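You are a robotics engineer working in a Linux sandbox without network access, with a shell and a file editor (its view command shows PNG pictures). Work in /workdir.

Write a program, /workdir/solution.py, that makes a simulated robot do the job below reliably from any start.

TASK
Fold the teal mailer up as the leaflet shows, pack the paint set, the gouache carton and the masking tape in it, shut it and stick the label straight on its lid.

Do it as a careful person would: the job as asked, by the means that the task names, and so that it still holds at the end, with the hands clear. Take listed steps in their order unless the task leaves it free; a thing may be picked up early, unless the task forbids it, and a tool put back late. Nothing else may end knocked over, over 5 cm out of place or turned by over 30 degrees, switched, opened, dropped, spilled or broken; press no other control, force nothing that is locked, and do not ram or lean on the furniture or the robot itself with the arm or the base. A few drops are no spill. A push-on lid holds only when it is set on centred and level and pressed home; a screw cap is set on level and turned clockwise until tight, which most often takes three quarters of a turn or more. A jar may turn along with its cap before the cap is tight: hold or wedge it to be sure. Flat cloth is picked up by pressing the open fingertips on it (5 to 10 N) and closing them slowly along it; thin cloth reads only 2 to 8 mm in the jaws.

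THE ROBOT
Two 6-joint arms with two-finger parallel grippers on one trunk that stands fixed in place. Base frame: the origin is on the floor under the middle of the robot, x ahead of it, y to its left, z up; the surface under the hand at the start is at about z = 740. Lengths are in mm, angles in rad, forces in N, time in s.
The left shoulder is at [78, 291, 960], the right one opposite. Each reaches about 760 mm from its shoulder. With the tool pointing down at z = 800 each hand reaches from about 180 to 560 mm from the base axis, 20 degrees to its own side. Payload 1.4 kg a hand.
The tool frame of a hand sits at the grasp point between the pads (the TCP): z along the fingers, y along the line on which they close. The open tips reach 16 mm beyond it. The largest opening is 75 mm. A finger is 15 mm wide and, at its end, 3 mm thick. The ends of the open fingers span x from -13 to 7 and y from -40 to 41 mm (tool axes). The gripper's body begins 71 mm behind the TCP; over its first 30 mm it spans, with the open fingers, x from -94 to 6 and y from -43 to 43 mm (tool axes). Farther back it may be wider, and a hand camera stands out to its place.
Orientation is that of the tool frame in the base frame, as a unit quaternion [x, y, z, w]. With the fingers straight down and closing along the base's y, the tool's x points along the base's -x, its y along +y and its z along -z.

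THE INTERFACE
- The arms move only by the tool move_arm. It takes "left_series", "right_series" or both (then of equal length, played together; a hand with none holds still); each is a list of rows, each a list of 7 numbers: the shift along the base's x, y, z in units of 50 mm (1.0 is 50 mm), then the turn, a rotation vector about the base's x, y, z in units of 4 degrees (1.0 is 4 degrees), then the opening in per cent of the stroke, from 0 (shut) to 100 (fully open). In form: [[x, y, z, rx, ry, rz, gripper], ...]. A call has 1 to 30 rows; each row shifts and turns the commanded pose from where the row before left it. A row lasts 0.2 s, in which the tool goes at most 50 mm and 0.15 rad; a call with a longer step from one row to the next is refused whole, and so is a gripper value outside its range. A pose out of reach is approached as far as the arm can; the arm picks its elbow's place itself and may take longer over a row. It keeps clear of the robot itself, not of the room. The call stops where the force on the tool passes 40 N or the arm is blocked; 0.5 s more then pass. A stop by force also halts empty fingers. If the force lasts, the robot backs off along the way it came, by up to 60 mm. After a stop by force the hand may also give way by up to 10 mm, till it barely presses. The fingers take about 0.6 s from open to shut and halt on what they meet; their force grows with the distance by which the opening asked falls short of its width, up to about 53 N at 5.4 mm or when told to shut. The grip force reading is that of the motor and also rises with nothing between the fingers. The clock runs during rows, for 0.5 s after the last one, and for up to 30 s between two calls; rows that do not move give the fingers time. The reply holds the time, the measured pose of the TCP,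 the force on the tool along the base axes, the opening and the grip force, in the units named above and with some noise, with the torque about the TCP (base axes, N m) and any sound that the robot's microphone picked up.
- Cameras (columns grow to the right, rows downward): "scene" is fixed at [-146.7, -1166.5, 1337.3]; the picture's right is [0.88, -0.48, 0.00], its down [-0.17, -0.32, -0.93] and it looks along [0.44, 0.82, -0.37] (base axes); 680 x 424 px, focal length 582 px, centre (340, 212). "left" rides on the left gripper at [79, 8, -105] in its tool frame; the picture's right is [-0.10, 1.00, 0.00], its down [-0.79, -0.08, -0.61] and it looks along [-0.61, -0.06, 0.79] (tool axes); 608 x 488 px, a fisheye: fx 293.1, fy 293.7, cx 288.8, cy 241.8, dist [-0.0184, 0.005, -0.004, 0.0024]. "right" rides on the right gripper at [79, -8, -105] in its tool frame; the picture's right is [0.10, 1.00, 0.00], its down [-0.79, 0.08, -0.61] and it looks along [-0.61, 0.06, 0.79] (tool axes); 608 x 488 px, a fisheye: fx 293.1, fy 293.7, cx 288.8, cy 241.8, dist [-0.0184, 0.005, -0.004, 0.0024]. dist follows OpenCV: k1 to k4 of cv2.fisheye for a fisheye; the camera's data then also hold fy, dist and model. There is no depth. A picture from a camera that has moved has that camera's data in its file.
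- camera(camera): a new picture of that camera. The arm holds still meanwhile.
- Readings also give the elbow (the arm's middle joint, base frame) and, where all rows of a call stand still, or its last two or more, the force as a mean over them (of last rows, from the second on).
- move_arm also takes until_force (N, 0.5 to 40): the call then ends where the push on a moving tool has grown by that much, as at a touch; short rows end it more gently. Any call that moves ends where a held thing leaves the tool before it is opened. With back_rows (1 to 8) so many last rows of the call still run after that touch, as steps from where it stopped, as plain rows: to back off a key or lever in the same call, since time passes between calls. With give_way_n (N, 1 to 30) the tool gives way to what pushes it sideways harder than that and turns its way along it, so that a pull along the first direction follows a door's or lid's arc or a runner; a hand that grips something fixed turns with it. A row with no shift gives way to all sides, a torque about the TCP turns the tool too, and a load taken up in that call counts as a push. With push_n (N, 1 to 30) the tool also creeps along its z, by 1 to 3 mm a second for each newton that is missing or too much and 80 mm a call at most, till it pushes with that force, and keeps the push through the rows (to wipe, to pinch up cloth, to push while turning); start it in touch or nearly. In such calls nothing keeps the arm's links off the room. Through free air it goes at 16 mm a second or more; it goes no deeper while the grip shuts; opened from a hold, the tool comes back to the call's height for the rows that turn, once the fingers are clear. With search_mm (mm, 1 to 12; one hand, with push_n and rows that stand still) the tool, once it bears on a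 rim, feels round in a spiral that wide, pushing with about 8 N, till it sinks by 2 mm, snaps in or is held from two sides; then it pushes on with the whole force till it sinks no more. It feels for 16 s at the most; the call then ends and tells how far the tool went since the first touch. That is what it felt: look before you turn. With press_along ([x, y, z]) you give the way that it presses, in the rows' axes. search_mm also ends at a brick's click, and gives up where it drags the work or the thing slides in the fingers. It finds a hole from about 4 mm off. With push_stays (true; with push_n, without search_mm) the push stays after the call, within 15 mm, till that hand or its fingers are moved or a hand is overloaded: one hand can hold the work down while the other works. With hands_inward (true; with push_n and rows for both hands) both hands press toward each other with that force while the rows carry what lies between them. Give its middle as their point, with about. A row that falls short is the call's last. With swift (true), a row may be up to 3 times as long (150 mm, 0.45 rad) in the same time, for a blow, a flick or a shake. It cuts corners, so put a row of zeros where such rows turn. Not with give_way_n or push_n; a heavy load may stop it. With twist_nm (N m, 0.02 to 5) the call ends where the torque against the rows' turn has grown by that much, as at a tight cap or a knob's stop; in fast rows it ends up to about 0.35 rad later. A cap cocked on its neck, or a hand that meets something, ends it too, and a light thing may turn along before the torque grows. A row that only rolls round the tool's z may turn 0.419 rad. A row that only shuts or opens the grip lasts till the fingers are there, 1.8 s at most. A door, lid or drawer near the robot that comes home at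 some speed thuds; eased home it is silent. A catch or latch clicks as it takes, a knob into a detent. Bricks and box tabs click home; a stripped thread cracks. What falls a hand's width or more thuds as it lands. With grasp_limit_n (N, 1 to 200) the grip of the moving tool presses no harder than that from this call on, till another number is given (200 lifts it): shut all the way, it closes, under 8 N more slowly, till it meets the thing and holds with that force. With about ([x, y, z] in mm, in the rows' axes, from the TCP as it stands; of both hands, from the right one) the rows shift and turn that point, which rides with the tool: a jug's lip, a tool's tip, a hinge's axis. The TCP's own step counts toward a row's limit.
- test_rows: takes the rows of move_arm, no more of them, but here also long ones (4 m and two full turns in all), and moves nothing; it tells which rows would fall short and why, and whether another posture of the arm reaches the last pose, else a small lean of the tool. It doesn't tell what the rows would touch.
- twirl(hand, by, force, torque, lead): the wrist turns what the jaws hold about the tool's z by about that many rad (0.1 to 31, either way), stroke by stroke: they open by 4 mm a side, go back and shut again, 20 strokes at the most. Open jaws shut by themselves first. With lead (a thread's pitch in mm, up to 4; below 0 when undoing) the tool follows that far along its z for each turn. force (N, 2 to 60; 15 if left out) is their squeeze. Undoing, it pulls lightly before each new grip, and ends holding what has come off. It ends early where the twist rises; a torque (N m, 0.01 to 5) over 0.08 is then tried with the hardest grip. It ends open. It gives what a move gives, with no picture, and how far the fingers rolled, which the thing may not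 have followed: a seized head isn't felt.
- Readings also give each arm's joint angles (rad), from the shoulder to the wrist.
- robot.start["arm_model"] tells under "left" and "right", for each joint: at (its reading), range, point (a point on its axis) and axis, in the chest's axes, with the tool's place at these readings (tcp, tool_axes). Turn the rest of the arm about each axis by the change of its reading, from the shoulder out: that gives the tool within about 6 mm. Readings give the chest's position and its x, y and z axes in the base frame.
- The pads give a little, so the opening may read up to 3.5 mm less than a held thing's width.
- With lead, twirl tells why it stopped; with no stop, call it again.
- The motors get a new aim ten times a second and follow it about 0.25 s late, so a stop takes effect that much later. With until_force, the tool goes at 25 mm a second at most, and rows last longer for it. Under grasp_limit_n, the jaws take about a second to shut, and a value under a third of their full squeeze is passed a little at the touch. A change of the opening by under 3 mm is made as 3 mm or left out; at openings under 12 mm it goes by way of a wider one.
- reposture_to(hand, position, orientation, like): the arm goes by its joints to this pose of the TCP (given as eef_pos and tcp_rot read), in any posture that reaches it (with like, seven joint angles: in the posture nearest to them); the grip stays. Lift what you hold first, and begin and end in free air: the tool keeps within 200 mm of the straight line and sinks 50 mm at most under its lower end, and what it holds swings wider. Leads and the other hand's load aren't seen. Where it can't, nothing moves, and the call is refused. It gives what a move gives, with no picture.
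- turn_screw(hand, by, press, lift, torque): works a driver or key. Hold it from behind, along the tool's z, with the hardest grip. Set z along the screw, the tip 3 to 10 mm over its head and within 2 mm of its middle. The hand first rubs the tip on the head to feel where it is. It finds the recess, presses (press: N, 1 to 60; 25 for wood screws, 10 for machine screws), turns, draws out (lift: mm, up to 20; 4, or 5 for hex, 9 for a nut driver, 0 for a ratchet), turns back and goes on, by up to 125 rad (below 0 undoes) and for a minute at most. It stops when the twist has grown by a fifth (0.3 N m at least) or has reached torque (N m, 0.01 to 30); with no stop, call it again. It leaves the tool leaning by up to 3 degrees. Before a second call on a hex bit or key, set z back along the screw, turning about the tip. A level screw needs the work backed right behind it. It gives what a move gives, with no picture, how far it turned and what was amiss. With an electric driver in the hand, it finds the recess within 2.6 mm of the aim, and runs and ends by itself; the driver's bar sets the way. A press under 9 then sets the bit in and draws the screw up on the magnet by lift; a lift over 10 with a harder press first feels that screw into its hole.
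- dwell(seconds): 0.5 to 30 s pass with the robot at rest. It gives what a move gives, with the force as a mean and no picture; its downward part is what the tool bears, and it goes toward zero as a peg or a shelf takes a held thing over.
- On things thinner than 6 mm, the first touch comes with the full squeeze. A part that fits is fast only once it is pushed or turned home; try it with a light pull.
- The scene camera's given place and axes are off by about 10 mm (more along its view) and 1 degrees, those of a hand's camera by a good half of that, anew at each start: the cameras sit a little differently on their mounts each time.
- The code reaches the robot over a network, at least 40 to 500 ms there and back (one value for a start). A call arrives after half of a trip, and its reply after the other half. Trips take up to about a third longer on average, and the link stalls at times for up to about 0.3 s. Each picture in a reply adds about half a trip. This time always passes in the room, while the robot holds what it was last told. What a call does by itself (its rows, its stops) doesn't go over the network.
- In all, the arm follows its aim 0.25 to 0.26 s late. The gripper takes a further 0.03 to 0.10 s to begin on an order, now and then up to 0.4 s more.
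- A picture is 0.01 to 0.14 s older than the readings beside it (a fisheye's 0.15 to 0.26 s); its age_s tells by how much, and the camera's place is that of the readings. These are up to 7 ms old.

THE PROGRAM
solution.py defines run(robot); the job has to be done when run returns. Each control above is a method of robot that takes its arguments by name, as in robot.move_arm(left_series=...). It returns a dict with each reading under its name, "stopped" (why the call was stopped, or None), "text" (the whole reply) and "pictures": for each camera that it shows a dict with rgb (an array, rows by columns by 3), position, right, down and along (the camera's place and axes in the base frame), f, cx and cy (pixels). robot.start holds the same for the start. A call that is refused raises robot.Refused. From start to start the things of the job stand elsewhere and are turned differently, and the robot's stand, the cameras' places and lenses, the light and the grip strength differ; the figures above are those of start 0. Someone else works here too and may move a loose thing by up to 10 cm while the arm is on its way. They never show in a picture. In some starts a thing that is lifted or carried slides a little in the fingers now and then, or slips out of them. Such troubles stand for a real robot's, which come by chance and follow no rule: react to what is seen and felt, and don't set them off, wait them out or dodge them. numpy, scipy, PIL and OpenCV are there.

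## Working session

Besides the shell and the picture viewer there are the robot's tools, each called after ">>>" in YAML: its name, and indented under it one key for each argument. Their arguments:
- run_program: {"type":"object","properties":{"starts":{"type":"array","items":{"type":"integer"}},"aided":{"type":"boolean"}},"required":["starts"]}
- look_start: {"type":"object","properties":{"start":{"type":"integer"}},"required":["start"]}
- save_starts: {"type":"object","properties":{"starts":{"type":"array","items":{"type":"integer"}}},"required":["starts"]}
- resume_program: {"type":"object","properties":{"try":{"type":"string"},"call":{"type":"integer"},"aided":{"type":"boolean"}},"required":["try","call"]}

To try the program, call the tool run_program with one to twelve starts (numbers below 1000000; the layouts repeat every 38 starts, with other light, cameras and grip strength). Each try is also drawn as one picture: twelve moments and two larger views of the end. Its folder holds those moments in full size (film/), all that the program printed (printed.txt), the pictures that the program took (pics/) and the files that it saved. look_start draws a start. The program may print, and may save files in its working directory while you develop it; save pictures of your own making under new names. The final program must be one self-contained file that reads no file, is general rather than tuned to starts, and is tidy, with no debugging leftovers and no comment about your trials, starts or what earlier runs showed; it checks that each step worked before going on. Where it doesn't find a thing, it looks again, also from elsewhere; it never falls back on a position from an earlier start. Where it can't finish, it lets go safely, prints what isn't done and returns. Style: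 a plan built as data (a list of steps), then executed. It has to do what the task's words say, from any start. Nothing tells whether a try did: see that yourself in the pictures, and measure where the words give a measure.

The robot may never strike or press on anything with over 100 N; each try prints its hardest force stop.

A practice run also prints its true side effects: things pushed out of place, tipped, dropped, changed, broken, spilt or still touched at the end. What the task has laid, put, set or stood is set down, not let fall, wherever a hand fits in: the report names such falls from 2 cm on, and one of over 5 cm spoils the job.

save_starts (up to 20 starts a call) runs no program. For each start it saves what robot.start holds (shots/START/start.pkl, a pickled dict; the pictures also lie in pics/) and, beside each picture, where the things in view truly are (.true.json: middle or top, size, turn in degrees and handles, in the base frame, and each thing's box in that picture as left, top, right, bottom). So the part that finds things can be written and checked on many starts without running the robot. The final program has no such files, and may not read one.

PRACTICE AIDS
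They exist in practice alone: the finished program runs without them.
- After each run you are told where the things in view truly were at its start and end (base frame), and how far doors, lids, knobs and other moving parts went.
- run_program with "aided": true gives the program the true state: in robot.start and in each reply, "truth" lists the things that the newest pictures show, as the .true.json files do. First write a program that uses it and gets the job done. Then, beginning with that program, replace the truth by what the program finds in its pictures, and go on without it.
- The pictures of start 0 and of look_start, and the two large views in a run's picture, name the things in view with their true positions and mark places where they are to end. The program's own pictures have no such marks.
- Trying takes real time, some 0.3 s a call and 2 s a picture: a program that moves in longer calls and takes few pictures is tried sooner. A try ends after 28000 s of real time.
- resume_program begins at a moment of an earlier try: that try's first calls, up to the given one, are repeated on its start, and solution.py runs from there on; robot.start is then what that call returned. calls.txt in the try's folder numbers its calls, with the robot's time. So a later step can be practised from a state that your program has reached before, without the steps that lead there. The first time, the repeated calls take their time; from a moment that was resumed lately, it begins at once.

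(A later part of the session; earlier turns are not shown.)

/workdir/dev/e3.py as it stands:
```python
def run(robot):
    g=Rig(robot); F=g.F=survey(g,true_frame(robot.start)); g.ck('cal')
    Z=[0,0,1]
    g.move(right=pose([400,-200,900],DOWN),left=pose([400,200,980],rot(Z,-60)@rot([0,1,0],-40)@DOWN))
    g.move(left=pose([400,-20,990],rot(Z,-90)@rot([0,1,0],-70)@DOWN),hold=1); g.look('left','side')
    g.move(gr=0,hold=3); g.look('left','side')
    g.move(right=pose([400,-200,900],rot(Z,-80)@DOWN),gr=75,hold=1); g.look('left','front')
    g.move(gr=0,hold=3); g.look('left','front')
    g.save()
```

```bash
cd /workdir/v3 && cat e2.py
```

```text
# ---------------------------------------------------------------- handling the goods

GRIP_HEIGHT = 7.0
PACKING_GRIPS = [(tilt, 0) for tilt in (12, 20, 28)]
MOVING_GRIPS = [(tilt, roll) for tilt in (0, 12, 28, 40) for roll in (0, -10, 10)]


def grip_pose(frame, grip, up=0):
    """The tool pose that takes a thing across its width; a grip is a tilt along the thing and a roll across it."""
    R = turn(X, grip[1]) @ aim(0, grip[0], 180)
    return frame @ pose(Z * (GRIP_HEIGHT + up + abs(grip[1]) / 3) - R @ TIP, R)


def best_grip(job, thing, frame, grips):
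    """How good the best grip on a thing at a frame is, the frame in which it is taken, and the grip."""
    others = Clearance(covered_by(*[apply(other.frame, other.points) for other in job.goods.values() if other is not thing]))
    fingers = np.array([(x, side * (thing.size[1] / 2 + 16), 0) for x in (-8, 22) for side in SIDES])

    def merit(frame, grip):
        poses = [grip_pose(frame, grip, up) for up in (0, 60)]
        room = min(others(apply(frame, fingers)).min(), job.room.clear(apply(poses[0], area(-94, 0, -43, 43) - 72 * Z)).min() + 25)
        return min(job.rig.left.leeway(*poses), 0.4) - (grip[0] + 2 * abs(grip[1])) / 200 + min(room, 0) / 40

    return max(((merit(F, grip), F, grip) for F in thing.alike(frame) for grip in grips), key=lambda option: option[0])


def pick(job, thing, grips):
    """Takes up one of the goods with the left hand; gives the grip."""
    rig, arm = job.rig, job.rig.left
    for _ in range(4):
        _, frame, grip = best_grip(job, thing, thing.frame, grips)
        arm.grip = OPEN
        rig.cross(arm, grip_pose(frame, grip, 60), 140)
        if not spy(job, thing, rig.look(arm)):
            search(job, arm, [thing])
        seen = min(thing.alike(thing.frame), key=lambda F: norm(difference(F, frame)[1]))
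        if agree(seen, frame, 15, 16) and arm.goal()[2, 3] < TABLE + 120:
            break
    else:
        raise Trouble(f'the {thing.name} does not stay in place')
    hand = Hand(rig, arm, Place(seen))
    p, R = hand.local(grip_pose(seen, grip))
    opening = min(thing.size[1] + 24, OPEN)
    hand.move((p + Z * 28, R, ZERO, opening), step=15, rest=1)
    hand.move((p, R), step=8, rest=1)
    hand.move((p, R), grip=0, rest=7, grasp_limit_n=thing.squeeze)
    if not -7 < arm.width - thing.size[1] < 4:
        raise Trouble(f'the jaws shut to {arm.width:.0f} mm on the {thing.name}')
    arm.holding = True
    hand.move((p + Z * 50, R))
    return grip


def put(job, thing, frame, grip, over, gap):
    """Sets the thing in the left hand down at a frame, and opens the jaws by a gap."""
    arm = job.rig.left
    hand = Hand(job.rig, arm, Place(frame))
    p, R = hand.local(grip_pose(frame, grip))
    hand.go(p + Z * over, R, back=0)
    hand.move((p + Z * 12, R), step=12, rest=1)
    hand.move((p, R, -Z), step=4, rest=1)
    arm.holding, thing.frame = False, frame
    hand.move((p, R), grip=min(arm.width + gap, OPEN), rest=5)
    hand.move((p + Z * over, R), step=12)


def in_the_way(job):
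    """The goods that lie where the mailer is to be folded, or that cannot be gripped for packing, the nearest first."""
    goods = [thing for thing in job.goods.values() if job.work_area(apply(thing.frame, thing.points)).min() < 0
             or best_grip(job, thing, thing.frame, PACKING_GRIPS)[0] < 0.02]
    return sorted(goods, key=lambda thing: norm(thing.frame[:3, 3] - shoulder(job.rig.left)))


def set_aside(job):
    """Moves the nearest of the goods that are in the way to a free place."""
    arm, thing = job.rig.left, in_the_way(job)[0]
    grip = pick(job, thing, MOVING_GRIPS)
    others = Clearance(covered_by(job.mailer.points(), *[
        apply(other.frame, other.points) for other in job.goods.values() if other is not thing]))

    def crowding(frame):
        body, fingers = (apply(frame, block(*thing.size + [0, more, 0])) for more in (0, 50))
        r = norm(frame[:3, 3] - shoulder(arm))
        lack = [10 - job.work_area(body).min(), 25 - job.room.clear(fingers).min(), 15 - others(fingers).min(),
                70 - job.room.clear(apply(frame, [X * 60])).min(), max(job.room.edge + 25, 215) - body[:, 0].min(), r - 470, 230 - r]
        return 10 * np.maximum(lack, 0).sum() + abs(frame[1, 3] - 380) + abs(r - 350) / 2

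    frames = [on_table(x, y, heading([x, y] - shoulder(arm)[:2]) + more)
              for x in range(260, 561, 20) for y in range(200, 601, 20) for more in (-30, 0, 30)]
    frame = next(F for F in sorted(frames, key=crowding)
                 if arm.leeway(*[grip_pose(F, g) for g in (grip, PACKING_GRIPS[0])]) > 0.15)
    put(job, thing, frame, grip, 55, 16)
    arm.grip = OPEN
    if not spy(job, thing, job.rig.look(arm)):
        search(job, arm, [thing])


# ---------------------------------------------------------------- folding

FRONT_EARS, BACK_EARS = ([(name, side) for side in SIDES] for name in ('front ear', 'back ear'))
LID = ['back', 'lid', 'flap']


def is_at(job, station):
    """Looks whether the mailer lies at a station."""
    mailer = job.mailer
    arm = job.rig.left if station == 'sideways' and mailer.frame[1, 3] > 20 else job.rig.right
    job.stand_by(job.rig.arms[arm is job.rig.left])
    job.sight(arm, *LID * (station != 'sideways'))
    return agree(mailer.frame, job.stations[station], 18, 4)


def carry_blank(job):
    """Slides the blank a stretch of its way, between two fingertips that stand in opposite nooks of its outline."""
    rig, start = job.rig, job.mailer.frame
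    goods = Clearance(covered_by(*[apply(thing.frame, thing.points) for thing in job.goods.values()]))
    pair, frames = route(rig.arms, job.room, goods, start, job.stations['sideways'])
    seats, end = pair[:, 0], frames[-1]
    inward = np.outer(SIDES, unit(seats[1] - seats[0]))

    def ways(*stops):
        return {arm: [(standing(arm, apply(F, seat + out * off + Z * z)), F[:3, :3] @ d * squeeze - 2 * Z * (z == 0), 0)
                      for F, off, z, squeeze in stops] for arm, (seat, out), d in zip(rig.arms, pair, inward)}

    for arm, ((T, _, _),) in ways((start, 16, 40, 0)).items():
        arm.point, arm.grip = TIP, 0
        rig.cross(arm, T, 110)
    rig.move(ways((start, 16, 10, 0), (start, 16, 0, 0)), step=10, rest=1)
    rig.move(ways((start, 0, 0, 3.5)), step=6, rest=1)
    rig.move(ways(*[(F, 0, 0, 3.5) for F in frames]), step=15, rest=1)
    aimed = end
    for _ in range(3):
        tips, wanted = np.array([apply(arm.now(), TIP) for arm in rig.arms]), apply(end, seats)
        spin = turn(Z, wrap(heading(wanted[1] - wanted[0]) - heading(tips[1] - tips[0])))
        error = shifted(about(tips.mean(0), spin), (wanted - tips).mean(0) * [1, 1, 0])
        if not 4 < norm(apply(error, tips) - tips, axis=1).max() < 40:
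            break
        aimed = error @ aimed
        rig.move(ways((aimed, 0, 0, 3.5)), step=10, rest=1)
    rig.move(ways((end, 0, 0, 0), (end, 16, 2, 0), (end, 16, 50, 0)), step=15)
    job.mailer.frame = end


def arc(crease, out, angle, r):
    """A point r from a crease on the outer face of a panel at this angle, the face's normal and the way up the panel."""
    up = bearing(out) * cos(angle) + Z * sin(angle)
    normal = Z * cos(angle) - bearing(out) * sin(angle)
    return np.r_[crease, BOARD / 2] + up * r - normal * BOARD / 2, normal, up


def pad(R, out, opening):
    """The end of the pad of the finger that lies toward a bearing."""
    return TIP + Y * np.sign(R[:, 1] @ bearing(out)) * opening / 2


def prise(hand, crease, out, width, R, push, top):
    """Presses a pad against a flat panel's cut edge and takes it up by friction, so that a gap stays under it."""
    edge, _, n = arc(crease, out, 0, width)
    hand.work_with(pad(R, out, 45))
    hand.go(edge + n * 10 + Z * 10, R, 60, grip=45)
    hand.move((edge + n * 9, R, -3 * Z), (edge, R, -3 * n - 3 * Z), (edge, R, -push * n - 3 * Z), step=4, rest=1)
    hand.work_with(hand.point + R.T @ (edge - hand.tip()))
    stayed = hand.stroke([(*arc(crease, out, angle, width), R) for angle in np.linspace(0, top, 6)[1:]], push / 6, push / 2, push)
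    p = hand.tip()
    hand.move((p, R), (p + n * 25 + Z * 2, R), (p + n * 50 - Z * 15 * (width > 100), R))
    if not stayed:
        raise Trouble('the pad slid off the edge')


def front_stands(job):
    job.sight(job.rig.right, 'front', *FRONT_EARS)
    return job.mailer.angles['front'] > 74


def raise_front(job):
    """The left hand holds the base down; the right one gets under the front wall and folds it far over."""
    (hand, holder), angles, crease = job.hands(1), job.mailer.angles, (-26, -56.5)

    def axes(angle):
        return aim(90, np.interp(angle, [90, 150], [28, 45]), 180)

    holder.press((-26, 18, BOARD), aim(270, 50, 180), (0, -5, -25))
    if angles['front'] < 8:
        prise(hand, crease, 270, 54.5, aim(90, 9, 180), 14, 28)
    R = axes(0)
    hand.work_with(pad(R, 270, 20))
    hand.go(np.array([-26, -121, 12]), R, 30, back=0, grip=20)
    hand.move(([-26, -121, 2], R, -3 * Z), ([-26, -107, 2], R, 5 * Y - 2 * Z), step=4, rest=1)
    hand.stroke([(*arc(crease, 270, angle, r), axes(angle)) for angle, r in (
        (15, 49), (30, 47), (45, 44), (65, 42), (85, 42), (105, 42), (122, 42), (136, 42), (146, 43), (155, 44), (163, 45))], 3, 18)
    hand.move(*[(arc(crease, 270, angle, 44)[0], axes(angle)) for angle in (150, 120, 95, 75)], ([-26, -100, 80], R), step=12)
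    holder.withdraw(60)
    job.park(holder.arm)
    angles.update(dict.fromkeys(FRONT_EARS, -40), front=87)


def back_stands(job):
    job.sight(job.rig.right, *LID, 'front')
    return job.mailer.angles['back'] > 62


def raise_back(job):
    """The right hand holds the base down; the left one lifts flap, lid and back wall, and folds the wall far over."""
    (holder, hand), angles, crease = job.hands(1), job.mailer.angles, (0, 56.5)

    def axes(angle):
        return aim(270, np.interp(angle, [55, 120], [72, 40]), 180)

    holder.press((0, -21, BOARD), aim(90, 11, 180), (0, 2, -20))
    if angles['back'] < 24:
        R = aim(270, 35, 180)
        if spot('flap', angles, 46, 0)[0][2] < 12:
            prise(hand, (0, 95), 90, 172.5, aim(270, 14, 180), 5, 38)
        hand.work_with(pad(R, 90, 40))
        hand.go(np.array([0, 280, 10]), R, 60, grip=40)
        hand.move(([0, 280, 5], R), ([0, 250, 5], R), step=5, rest=1)
        if hand.tip()[1] > 259:
            raise Trouble('the finger does not get under the flap')
        hand.move(*[(p, R, n) for p, n, _ in (arc(crease, 90, angle, r) for angle, r in (
            (5, 192), (15, 190), (30, 188), (45, 186), (60, 186), (75, 186), (88, 186)))], step=25, rest=5)
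        hand.move(*[(arc(crease, 90, angle, r)[0], R) for angle, r in ((65, 190), (45, 195), (42, 250))], step=25)
    hand.work_with(TIP)
    hand.go(np.array([0, 290, 70]), axes(50), back=0, grip=0)
    hand.move(([0, 140, 28], axes(50)), (arc(crease, 90, 45, 46)[0], axes(50)), step=15)
    hand.stroke([(*arc(crease, 90, angle, 47), axes(angle)) for angle in (60, 75, 90, 105, 115, 125, 133, 140)], 3, 14)
    hand.wait(6)
    hand.move(*[(arc(crease, 90, angle, 44)[0], axes(angle)) for angle in (140, 120, 90, 65)],
              ([0, 150, 50], axes(55)), ([0, 260, 70], axes(55)), step=12)
    holder.withdraw(110)
    job.park(hand.arm)
    angles.update(back=77, lid=-14, flap=0)


def hold_front(job, hand, over=110):
    """Pinches the front wall with the hand that comes from -x."""
    hand.pinch((-35, -56.5, 32), aim(0, 25, 180), 36, (0.8, 4.5), over)
    job.mailer.angles['front'] = 90


def leave_front(job, hand):
    p, R = hand.goal()
    hand.move((p, R), step=8)
    hand.move((p, R), grip=36, rest=3)
    hand.move((p + [-25, 0, 60], R), (p + [-110, 0, 70], R))
    job.stand_by(hand.arm)


def turn_to_face(job):
    """Turns the mailer by its front wall till that wall faces the robot."""
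    _, hand = job.hands(1)
    job.park(job.rig.right)
    hold_front(job, hand, 260)
    hand.shove(job.stations['facing'])
    leave_front(job, hand)


def ears_in(job, side):
    ears = [('front ear', side), ('back ear', side)]
    job.sight(job.hands(side)[0].arm, *LID, 'front', *ears)
    return all(job.mailer.angles[ear] > 78 for ear in ears)


def fold_ear(job, hand, side, wall):
    angles, name, end = job.mailer.angles, wall + ' ear', 1 if wall == 'back' else -1
    first = min(angles[name, side], 50)

    def at(angle, force=0):
        p, n, _ = spot((name, 1), {**angles, (name, 1): angle}, 36, end * 84)
        if wall == 'back':
            R = lean(np.interp(angle, [30, 160], [45, 25]), np.interp(angle, [60, 140], [30, 42]))
        else:
            R = lean(25, np.interp(angle, [-50, 40, 100, 155], [5, 18, 18, 0]))
        return p - n * np.interp(angle - first, [0, 60], [14, 6]), R, n * force

    p, R, _ = at(first - 20)
    hand.work_with(TIP)
    hand.go(p + ([40, 0, 0] if wall == 'back' else [0, -12, 0]), R, 110, back=0, grip=0)
    hand.move((p, R), *[at(angle, np.interp(angle, [0, 170], [1, 3])) for angle in np.linspace(first, 172, 8)],
              step=10, rest=12 if wall == 'back' else 2)
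    p, R, _ = at(135)
    hand.move(at(172), at(135), (p + [10, 0, 45], R), step=12)
    angles[name, side] = 90


def fold_ears(job, side):
    """The far hand holds the front wall upright; the near one strokes both ears of its side in."""
    hand, holder = job.hands(side)
    hold_front(job, holder)
    holder.push(-15 * Z)
    job.sight(hand.arm, *LID)
    for wall in 'front', 'back':
        if job.mailer.angles[wall + ' ear', side] <= 78:
            fold_ear(job, hand, side, wall)
    job.stand_by(hand.arm)
    leave_front(job, holder)


def side_wall(side):
    return [(name, side) for name in ('outer', 'top', 'inner')]


def wall_rolled(job, side):
    angles = job.mailer.angles
    job.sight(job.hands(side)[0].arm, *LID, *side_wall(side))
    outer, top, inner = (angles[name] for name in side_wall(side))
    return outer > 82 and outer + top + inner > 250


def hold_back_ear(job, hand):
    """Takes the back ear and pulls it down, which stands the back wall upright and pins the mailer."""
    angles = job.mailer.angles

    def at(angle, force=0):
        p = spot(('back ear', 1), {'back': angle, ('back ear', 1): 90}, 31, 71.5)[0]
        return p * [0, 1, 1] + 90 * X, lean(0, np.interp(angle, [60, 90], [15, 33])), -force * Z

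    p, R, _ = at(angles['back'])
    hand.work_with(TIP)
    hand.go(p + 4 * X, R, 110, back=50, grip=46)
    hand.move((p, R), grip=0, rest=7, grasp_limit_n=8)
    hand.move(at(angles['back'], 1), at((angles['back'] + 90) / 2, 4), at(92, 7), step=4, rest=1)
    hand.push(-7 * Z, rest=3, grasp_limit_n=200)
    if not 0.8 < hand.arm.width < 5:
        raise Trouble('the back ear is not in the jaws')
    hand.push(-14 * Z)
    angles['back'] = 90


def hold_side(hand, p=(90, -5, 28), R=lean(0, 25), force=12):
    """Pinches a finished side wall and presses it down."""
    hand.pinch(p, R, 38, (6.5, 13), back=50)
    hand.push(-force * Z)


def roll_wall(job, side):
    """The far hand tips the mailer so that the near one gets under the side panel, raises it and rolls it over."""
    (hand, holder), angles = job.hands(side), job.mailer.angles
    anchor, _ = job.hands(-side)
    if angles['outer', -side] > 80:
        hold_side(anchor)
    else:
        job.sight(anchor.arm, *LID)
        hold_back_ear(job, anchor)
    job.sight(hand.arm, 'lid', 'flap')

    def scoop(outer, top, inner, tilt, force):
        edge, n, _ = spot(('inner', 1), dict(zip(side_wall(1), (outer, top, inner))), 53, -5)
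        slope = max(outer + top + inner, 99 - tilt)
        along = np.array([cos(slope), 0, sin(slope)])
        return edge - 20 * along - 3 * np.cross(along, Y), lean(tilt, 25), n * force

    def fork(x, z, opening, tilt, inward, down):
        return np.array([x, -5, z]) + opening / 2 * np.array([cos(tilt), 0, -sin(tilt)]), lean(tilt, 28), -inward * X - down * Z, opening

    (p, R), tipped, low = holder.goal(), about(-93 * X, turn(Y, -5)), lean(42, 25)
    holder.move((apply(tipped, p), tipped[:3, :3] @ R, -6 * Z), step=8, rest=2)
    hand.work_with(TIP)
    hand.go(np.array([222, -5, 16]), low, 110, back=20, grip=0)
    hand.move(([222, -5, 11], low), ([196, -5, 10], low), step=5, rest=1)
    job.rig.move({**holder.way((p, R, -14 * Z)), **hand.way(scoop(10, 6, 4, 42, 0.7))}, step=6, rest=2)
    hand.move(*[scoop(*stop) for stop in (
        (22, 11, 6, 44, 1.2), (38, 15, 8, 46, 1.5), (55, 18, 8, 46, 1.5), (72, 20, 8, 44, 2), (88, 22, 9, 42, 2))], step=7, rest=2)
    clicks, R = job.rig.clicks, lean(0, 28)
    for stop in ((70, 80, 45, 36, 2, 1), (58, 68, 53, 32, 2.5, 2), (52, 58, 48, 24, 3, 3), (53, 45, 43, 14, 3, 4),
                 (57, 33, 38, 6, 3, 4), (63, 22, 32, 2, 3, 4), (68, 13, 30, 0, 2, 3)):
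        hand.move(fork(*stop), step=5, rest=1)
    hand.move(([90, -5, 13], R, -2 * Z), grip=0, rest=5, grasp_limit_n=200)
    hand.move(([88, -5, 13], R), grip=36, rest=2)
    hand.withdraw(70)
    hand.move(([90, -5, 72], R), grip=0, rest=3)
    hand.move(([90, -5, 62], R, -2 * Z), ([90, -5, 62], R, -8 * Z), rest=2)
    hand.move(([90, -5, 62], R), ([90, -15, 78], R))
    job.stand_by(hand.arm)
    holder.let_go(34, 70)
    job.stand_by(holder.arm)
    angles.update(zip(side_wall(side), (90, 84, 96)), back=90, front=90)
    angles['front ear', side] = angles['back ear', side] = 90


def move_tray(job):
    """Slides the tray by a side wall to where it is to be packed and shut."""
    hand, _ = job.hands(1)
    hold_side(hand, force=1)
    hand.shove(job.stations['closing'])
    hand.let_go(38, 60)


def on_flap(angles, lid, flap):
    """The pinch on the tuck flap, for the hand that comes from -x, with the lid and the flap at these angles."""
    p, n, _ = spot('flap', {**angles, 'lid': lid, 'flap': flap}, 18, -30)
    return p + n * BOARD / 2, turn(X, angles['back'] + lid + flap - 90) @ aim(0, 25, 180)


def hold_flap(job, hand):
    """Pinches the tuck flap from above and stands the lid nearly upright."""
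    angles = job.mailer.angles
    hand.pinch(*on_flap(angles, angles['lid'], angles['flap']), 60, (0.8, 4.5), 260, 50)
    angles.update(lid=80 - angles['back'], flap=10)
    hand.move(on_flap(angles, angles['lid'], 10), step=8, rest=1)


def wing_in(job, side):
    job.sight(job.hands(side)[0].arm, 'lid', 'flap', ('wing', side))
    return job.mailer.angles['wing', side] > 82


def fold_wing(job, side):
    """The far hand holds the lid by its flap; the near one strokes the wing far over."""
    (hand, holder), angles = job.hands(side), job.mailer.angles

    def at(angle):
        p, n, up = spot(('wing', 1), {**angles, ('wing', 1): angle}, 35, 177.7)
        R = lean(np.interp(angle, [30, 160], [40, 28]), np.interp(angle, [20, 140], [15, 42]))
        return p - n * np.interp(angle, [0, 60, 130, 170], [10, 4, 4, 0]), n, up, R

    hold_flap(job, holder)
    holder.push(-12 * spot('lid', angles, 50, 0)[2])
    job.sight(hand.arm, 'lid', 'flap')
    p, n, _, R = at(0)
    hand.work_with(TIP)
    hand.go(p - n * 12 + 40 * X, R, 150, back=0, grip=0)
    hand.move((p - n * 12, R))
    hand.stroke([at(angle) for angle in (10, 35, 60, 85, 110, 130, 150, 172)], 2, 5)
    p, _, _, R = at(85)
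    hand.move(*[at(angle)[::3] for angle in (172, 150, 120, 85)], (p + [50, -10, 20], R), step=12)
    job.stand_by(hand.arm)
    holder.let_go(40, 60)
    job.stand_by(holder.arm)
    angles.update({('wing', side): 93, 'lid': -5, 'flap': 2})


def flap_folded(job):
    job.sight(job.rig.right, 'lid', 'flap')
    return job.mailer.angles['flap'] > 78


def fold_flap(job):
    """The left hand holds the tray; the right one lays the lid back and folds the flap far over."""
    (holder, hand), angles = job.hands(-1), job.mailer.angles
    hold_side(holder, (90, -33, 40), lean(6, 31), 8)
    hold_flap(job, hand)
    hand.move(*[on_flap(angles, *bends) for bends in ((-20, 45), (-40, 85), (-55, 115), (-65, 135), (-70, 150))], step=12)
    hand.wait(10)
    hand.move(on_flap(angles, -55, 115), on_flap(angles, -40, 90), step=12, rest=1)
    hand.let_go(40, 70)
    job.stand_by(hand.arm)
    holder.let_go(36, 50)
    job.stand_by(holder.arm)
    angles.update(lid=-37, flap=88)
```

```bash
cd /workdir/v3 && cat e3.py
```

```text
# ---------------------------------------------------------------- packing and shutting

PLACES = {'gouache carton': (0, 6), 'paint set': (-29, -11), 'masking tape': (41, -12)}


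def in_tray(job, thing):
    """The frame of one of the goods within the mailer's, if it lies there."""
    frame = inv(job.mailer.frame) @ thing.frame
    return frame if (np.abs(frame[:2, 3]) < [85, 56]).all() else None


def is_packed(job, name):
    """Looks whether one of the goods lies in the tray, clear of where the wings come down."""
    thing = job.goods[name]
    job.park(job.rig.right)
    picture = job.sight(job.rig.left, 'lid', 'flap')
    if in_tray(job, thing) is None:
        return False
    if not spy(job, thing, picture):
        search(job, job.rig.left, [thing])
    frame = in_tray(job, thing)
    return frame is not None and np.abs(apply(frame, thing.points)[:, 0]).max() < 78


def pack(job, name):
    """Sets one of the goods in the tray; the carton is then pushed up to the back wall."""
    thing, (_, hand) = job.goods[name], job.hands(1)
    grip = pick(job, thing, PACKING_GRIPS)
    R, porch = aim(0, grip[0], 180), np.array([-230, -20, 110])
    hand.work_with(TIP)
    hand.go(porch, R, 110, back=0)
    put(job, thing, job.mailer.frame @ pose([*PLACES[name], BOARD]), grip, 78, 7)
    if name == 'gouache carton':
        R = turn(X, 12) @ aim(0, 12, 180)
        hand.go(np.array([0, -24, 80]), R, back=0, grip=0)
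        hand.move(([0, -24, 12], R), step=12)
        hand.move(([0, 22, 12], R), step=5, rest=2)
        hand.move(([0, -22, 14], R), ([0, -22, 90], R), step=12)
    hand.go(porch, R, back=0)


def is_shut(job):
    job.sight(job.rig.right, 'lid', 'flap')
    return job.mailer.angles['lid'] > 86


def on_lid(angle, r=None, force=0):
    """A fingertip on the lid's outer face, for the hand that comes from -x."""
    r = r or np.interp(angle, [-35, 0, 60], [101, 94, 70])
    p, n, _ = spot('lid', {'back': 90, 'lid': angle}, r, np.interp(angle, [-30, 30], [-30, -20]))
    R = turn(X, np.interp(angle, [-30, 20], [12, 0])) @ aim(0, np.interp(angle, [-30, 60], [42, 38]), 180)
    return p - n * np.interp(angle, [-35, 0, 50, 80], [13, 7, 3, 0]), R, n * force


def shut_lid(job):
    """The right hand brings the lid down while the left one tucks the flap in behind the front wall."""
    (_, hand), (_, helper), angles = job.hands(-1), job.hands(1), job.mailer.angles
    first, R = angles['lid'], turn(X, 35) @ aim(0, 30, 180)

    def tucking(lid, flap, r):
        p, n, _ = spot('flap', {'back': 90, 'lid': lid, 'flap': flap}, r, 10)
        return {hand: on_lid(lid, 70, 1), helper: (p - 3 * n, R, n)}

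    job.stand_by(helper.arm)
    p, axes, _ = on_lid(first)
    hand.go(p + 14 * Y, axes, 200, back=70, grip=0)
    helper.go(np.array([10, -72, 42]), R, 110, grip=0)
    helper.move(([10, -62, 42], R), step=5, rest=1)
    hand.move(*[on_lid(angle, force=1) for angle in np.linspace(first, max(first, 40), 7)], step=12)
    together([{hand: on_lid(angle, 70, 1)} for angle in (48, 56)])
    hand.wait(2)
    helper.move(([10, -80, 46], R), ([10, -80, 100], R), step=10)
    together([tucking(*stop) for stop in ((58, min(angles['flap'], 90), 30), (60, 106, 30), (65, 110, 29), (70, 108, 26), (75, 104, 20))])
    helper.move((helper.goal()[0] + [0, -25, 8], R))
    helper.withdraw(50)
    for force, seconds in (3, 0.4), (7, 0.4), (12, 4):
        hand.move(on_lid(90, 80, force), step=4, rest=round(seconds * 5))
    hand.move(*[on_lid(angle, 80) for angle in (90, 80, 65, 50)], step=6)
    hand.withdraw(60)
    job.stand_by(helper.arm)
    angles.update(lid=90, flap=92)


# ---------------------------------------------------------------- the label

LID_TOP = 58.5


def on_tab(bend, slant, side):
    """The pinch on one corner of the label's free end, bent up by an angle; also the way along that corner."""
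    along = turn(X, -bend) @ Y
    z = bearing(90 + slant)
    x = side * np.cross(Z, z)
    return np.array([side * 26, -11, 0]) - 12 * along, turn(X, -bend) @ np.c_[x, np.cross(z, x), z], along


def best_pinch(job):
    """The bend, the slant and the corner (1 right, -1 left) that suit the right arm at the feeder and at the lid."""
    def merit(bend, slant, side):
        poses = []
        for frame, angle, twist in (job.label.frame, bend, 12), (shifted(job.mailer.frame, Z * LID_TOP), 33, 0):
            p, R, along = on_tab(angle, slant, side)
            hand = Hand(job.rig, job.rig.right, Place(frame))
            poses += [hand.pose(p - along * back, turn(along, -side * twist) @ R) for back in (0, 30)]
        nearest = min(apply(T, [[88, 0, -115], [-94, 0, -85], [-44, 0, -190]])[:, 0].min() for T in poses)
        return min(job.rig.right.leeway(*poses), 0.25) + min(nearest - 200, 0) / 200 - bend / 250 - abs(slant - 30) / 800 + side / 15

    options = [(bend, slant, 1) for bend in (28, 36, 44) for slant in (0, 10, 20, 35, 45)] + [(36, -20, -1), (36, -8, -1)]
    return max(options, key=lambda option: merit(*option))


def peel_label(job):
    """Pinches one corner of the label and twists it till the label comes off; gives the slant and the corner."""
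    rig, arm, label = job.rig, job.rig.right, job.label
    arm.grip = 0
    rig.cross(arm, pose(label.frame[:3, 3] + [35, -55, 105], aim(0, 0, 180)), 200)
    if not spy(job, label, rig.look(arm)):
        search(job, arm, [label])
    (bend, slant, side), hand = best_pinch(job), Hand(rig, arm, Place(label.frame))
    p, R, along = on_tab(bend, slant, side)
    hand.go(p - along * 35, turn(along, -side * 9) @ R, 110, back=0, grip=44)
    for twist in 9, 13, 17, 21:
        twisted = turn(along, -side * twist) @ R
        hand.move((p, twisted), step=8, rest=2)
        hand.move((p, twisted), grip=0, rest=6, grasp_limit_n=200)
        before = hand.tip()[2]
        hand.move((p, twisted, 3 * Z), rest=2)
        if hand.tip()[2] > before + 7:
            hand.move((p + 60 * Z, R), step=8, rest=1)
            return slant, side
        hand.move((p, twisted), rest=1)
        hand.move((p, twisted), grip=20, rest=3)
    raise Trouble('the label does not come off')


def is_labelled(job):
    """Looks whether the label is on the lid."""
    picture = job.sight(job.rig.left)
    frame = find_thing(picture, job.label, LID_TOP, lambda x, y: norm(job.mailer.frame[:2, 3] - [x, y]) < 50)
    return frame is not None


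def stick_label(job):
    """The right hand lays the label on the lid; the left one looks, holds the lid and presses the label on."""
    rig, (_, helper), bend = job.rig, job.hands(1), 33
    slant, side = peel_label(job)
    lid = shifted(job.mailer.frame, Z * LID_TOP)
    hand = Hand(rig, rig.right, Place(lid))
    pinch, R, _ = on_tab(bend, slant, side)
    upright = aim(0, 35, 180)

    def at(slope, up=0):
        return pinch + [0, 44 * (1 - cos(slope)), 44 * sin(slope) + up], R

    def press(x, y):
        helper.move(([x, y, 72], upright), step=15)
        helper.move(([x, y, 60], upright, -Z), ([x, y, 60], upright, -5 * Z), step=4, rest=2)

    def lift():
        p, _ = helper.goal()
        helper.move((p, upright), (p + 14 * Z, upright), step=8)

    hand.go(*at(bend, 22), 130, back=0)
    helper.go(np.array([-62, 10, 75]), upright, 150, back=0, grip=0)
    press(-62, 10)
    rig.look(rig.left)
    hand.move(*[at(*stop) for stop in ((bend, 12), (bend, 4), (bend, 0), (bend * 0.66,), (bend * 0.4,))], step=3, rest=1)
    lift()
    press(-22 * side, 15)
    p, _ = hand.goal()
    hand.move((p + 4 * Z, R), grip=10, rest=4)
    hand.move((p + 4 * Z - 48 * R[:, 2], R), step=4)
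    hand.withdraw(30)
    job.park(hand.arm)
    for x, y in (26, 20), (0, 0), (26, -20), (-26, -20):
        lift()
        press(x, y)
    lift()


# ---------------------------------------------------------------- the plan

Step = namedtuple('Step', 'words done act args tries', defaults=((), 3))

PLAN = [
    Step('calibrate the arms', lambda job: job.calibrated, calibrate, tries=2),
    Step('look round', lambda job: job.room is not None, look_round, tries=2),
    Step('set the goods out of the way', lambda job: not in_the_way(job), set_aside, tries=7),
    Step('lay the blank sideways', lambda job: is_at(job, 'sideways'), carry_blank, tries=8),
    Step('raise the front wall', front_stands, raise_front),
    Step('raise the back wall', back_stands, raise_back),
    Step('turn the mailer to face the robot', lambda job: is_at(job, 'facing'), turn_to_face),
    Step('fold the right ears in', ears_in, fold_ears, [1]),
    Step('fold the left ears in', ears_in, fold_ears, [-1]),
    Step('raise and roll the right wall', wall_rolled, roll_wall, [1]),
    Step('raise and roll the left wall', wall_rolled, roll_wall, [-1]),
    Step('bring the tray to the middle', lambda job: is_at(job, 'closing'), move_tray),
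    Step('fold the right wing', wing_in, fold_wing, [1]),
    Step('fold the left wing', wing_in, fold_wing, [-1]),
    Step('fold the tuck flap', flap_folded, fold_flap),
    *[Step(f'pack the {name}', is_packed, pack, [name], 5) for name in PLACES],
    Step('shut the lid', is_shut, shut_lid, tries=4),
    Step('stick the label on', is_labelled, stick_label, tries=2),
]


def carry_out(job, step):
    """Acts till a step is seen to be done, or its tries are used up."""
    for tries_left in range(step.tries, -1, -1):
        try:
            if step.done(job, *step.args):
                return True
            if tries_left:
                step.act(job, *step.args)
        except (Trouble, job.rig.robot.Refused) as trouble:
            print(f'{step.words}: {trouble}')
            job.let_go()
    return False


def run(robot):
    job = Job(robot)
    for k, step in enumerate(PLAN):
        if not carry_out(job, step):
            print('Not done:', '; '.join(step.words for step in PLAN[k:]))
            break
    job.let_go()
```

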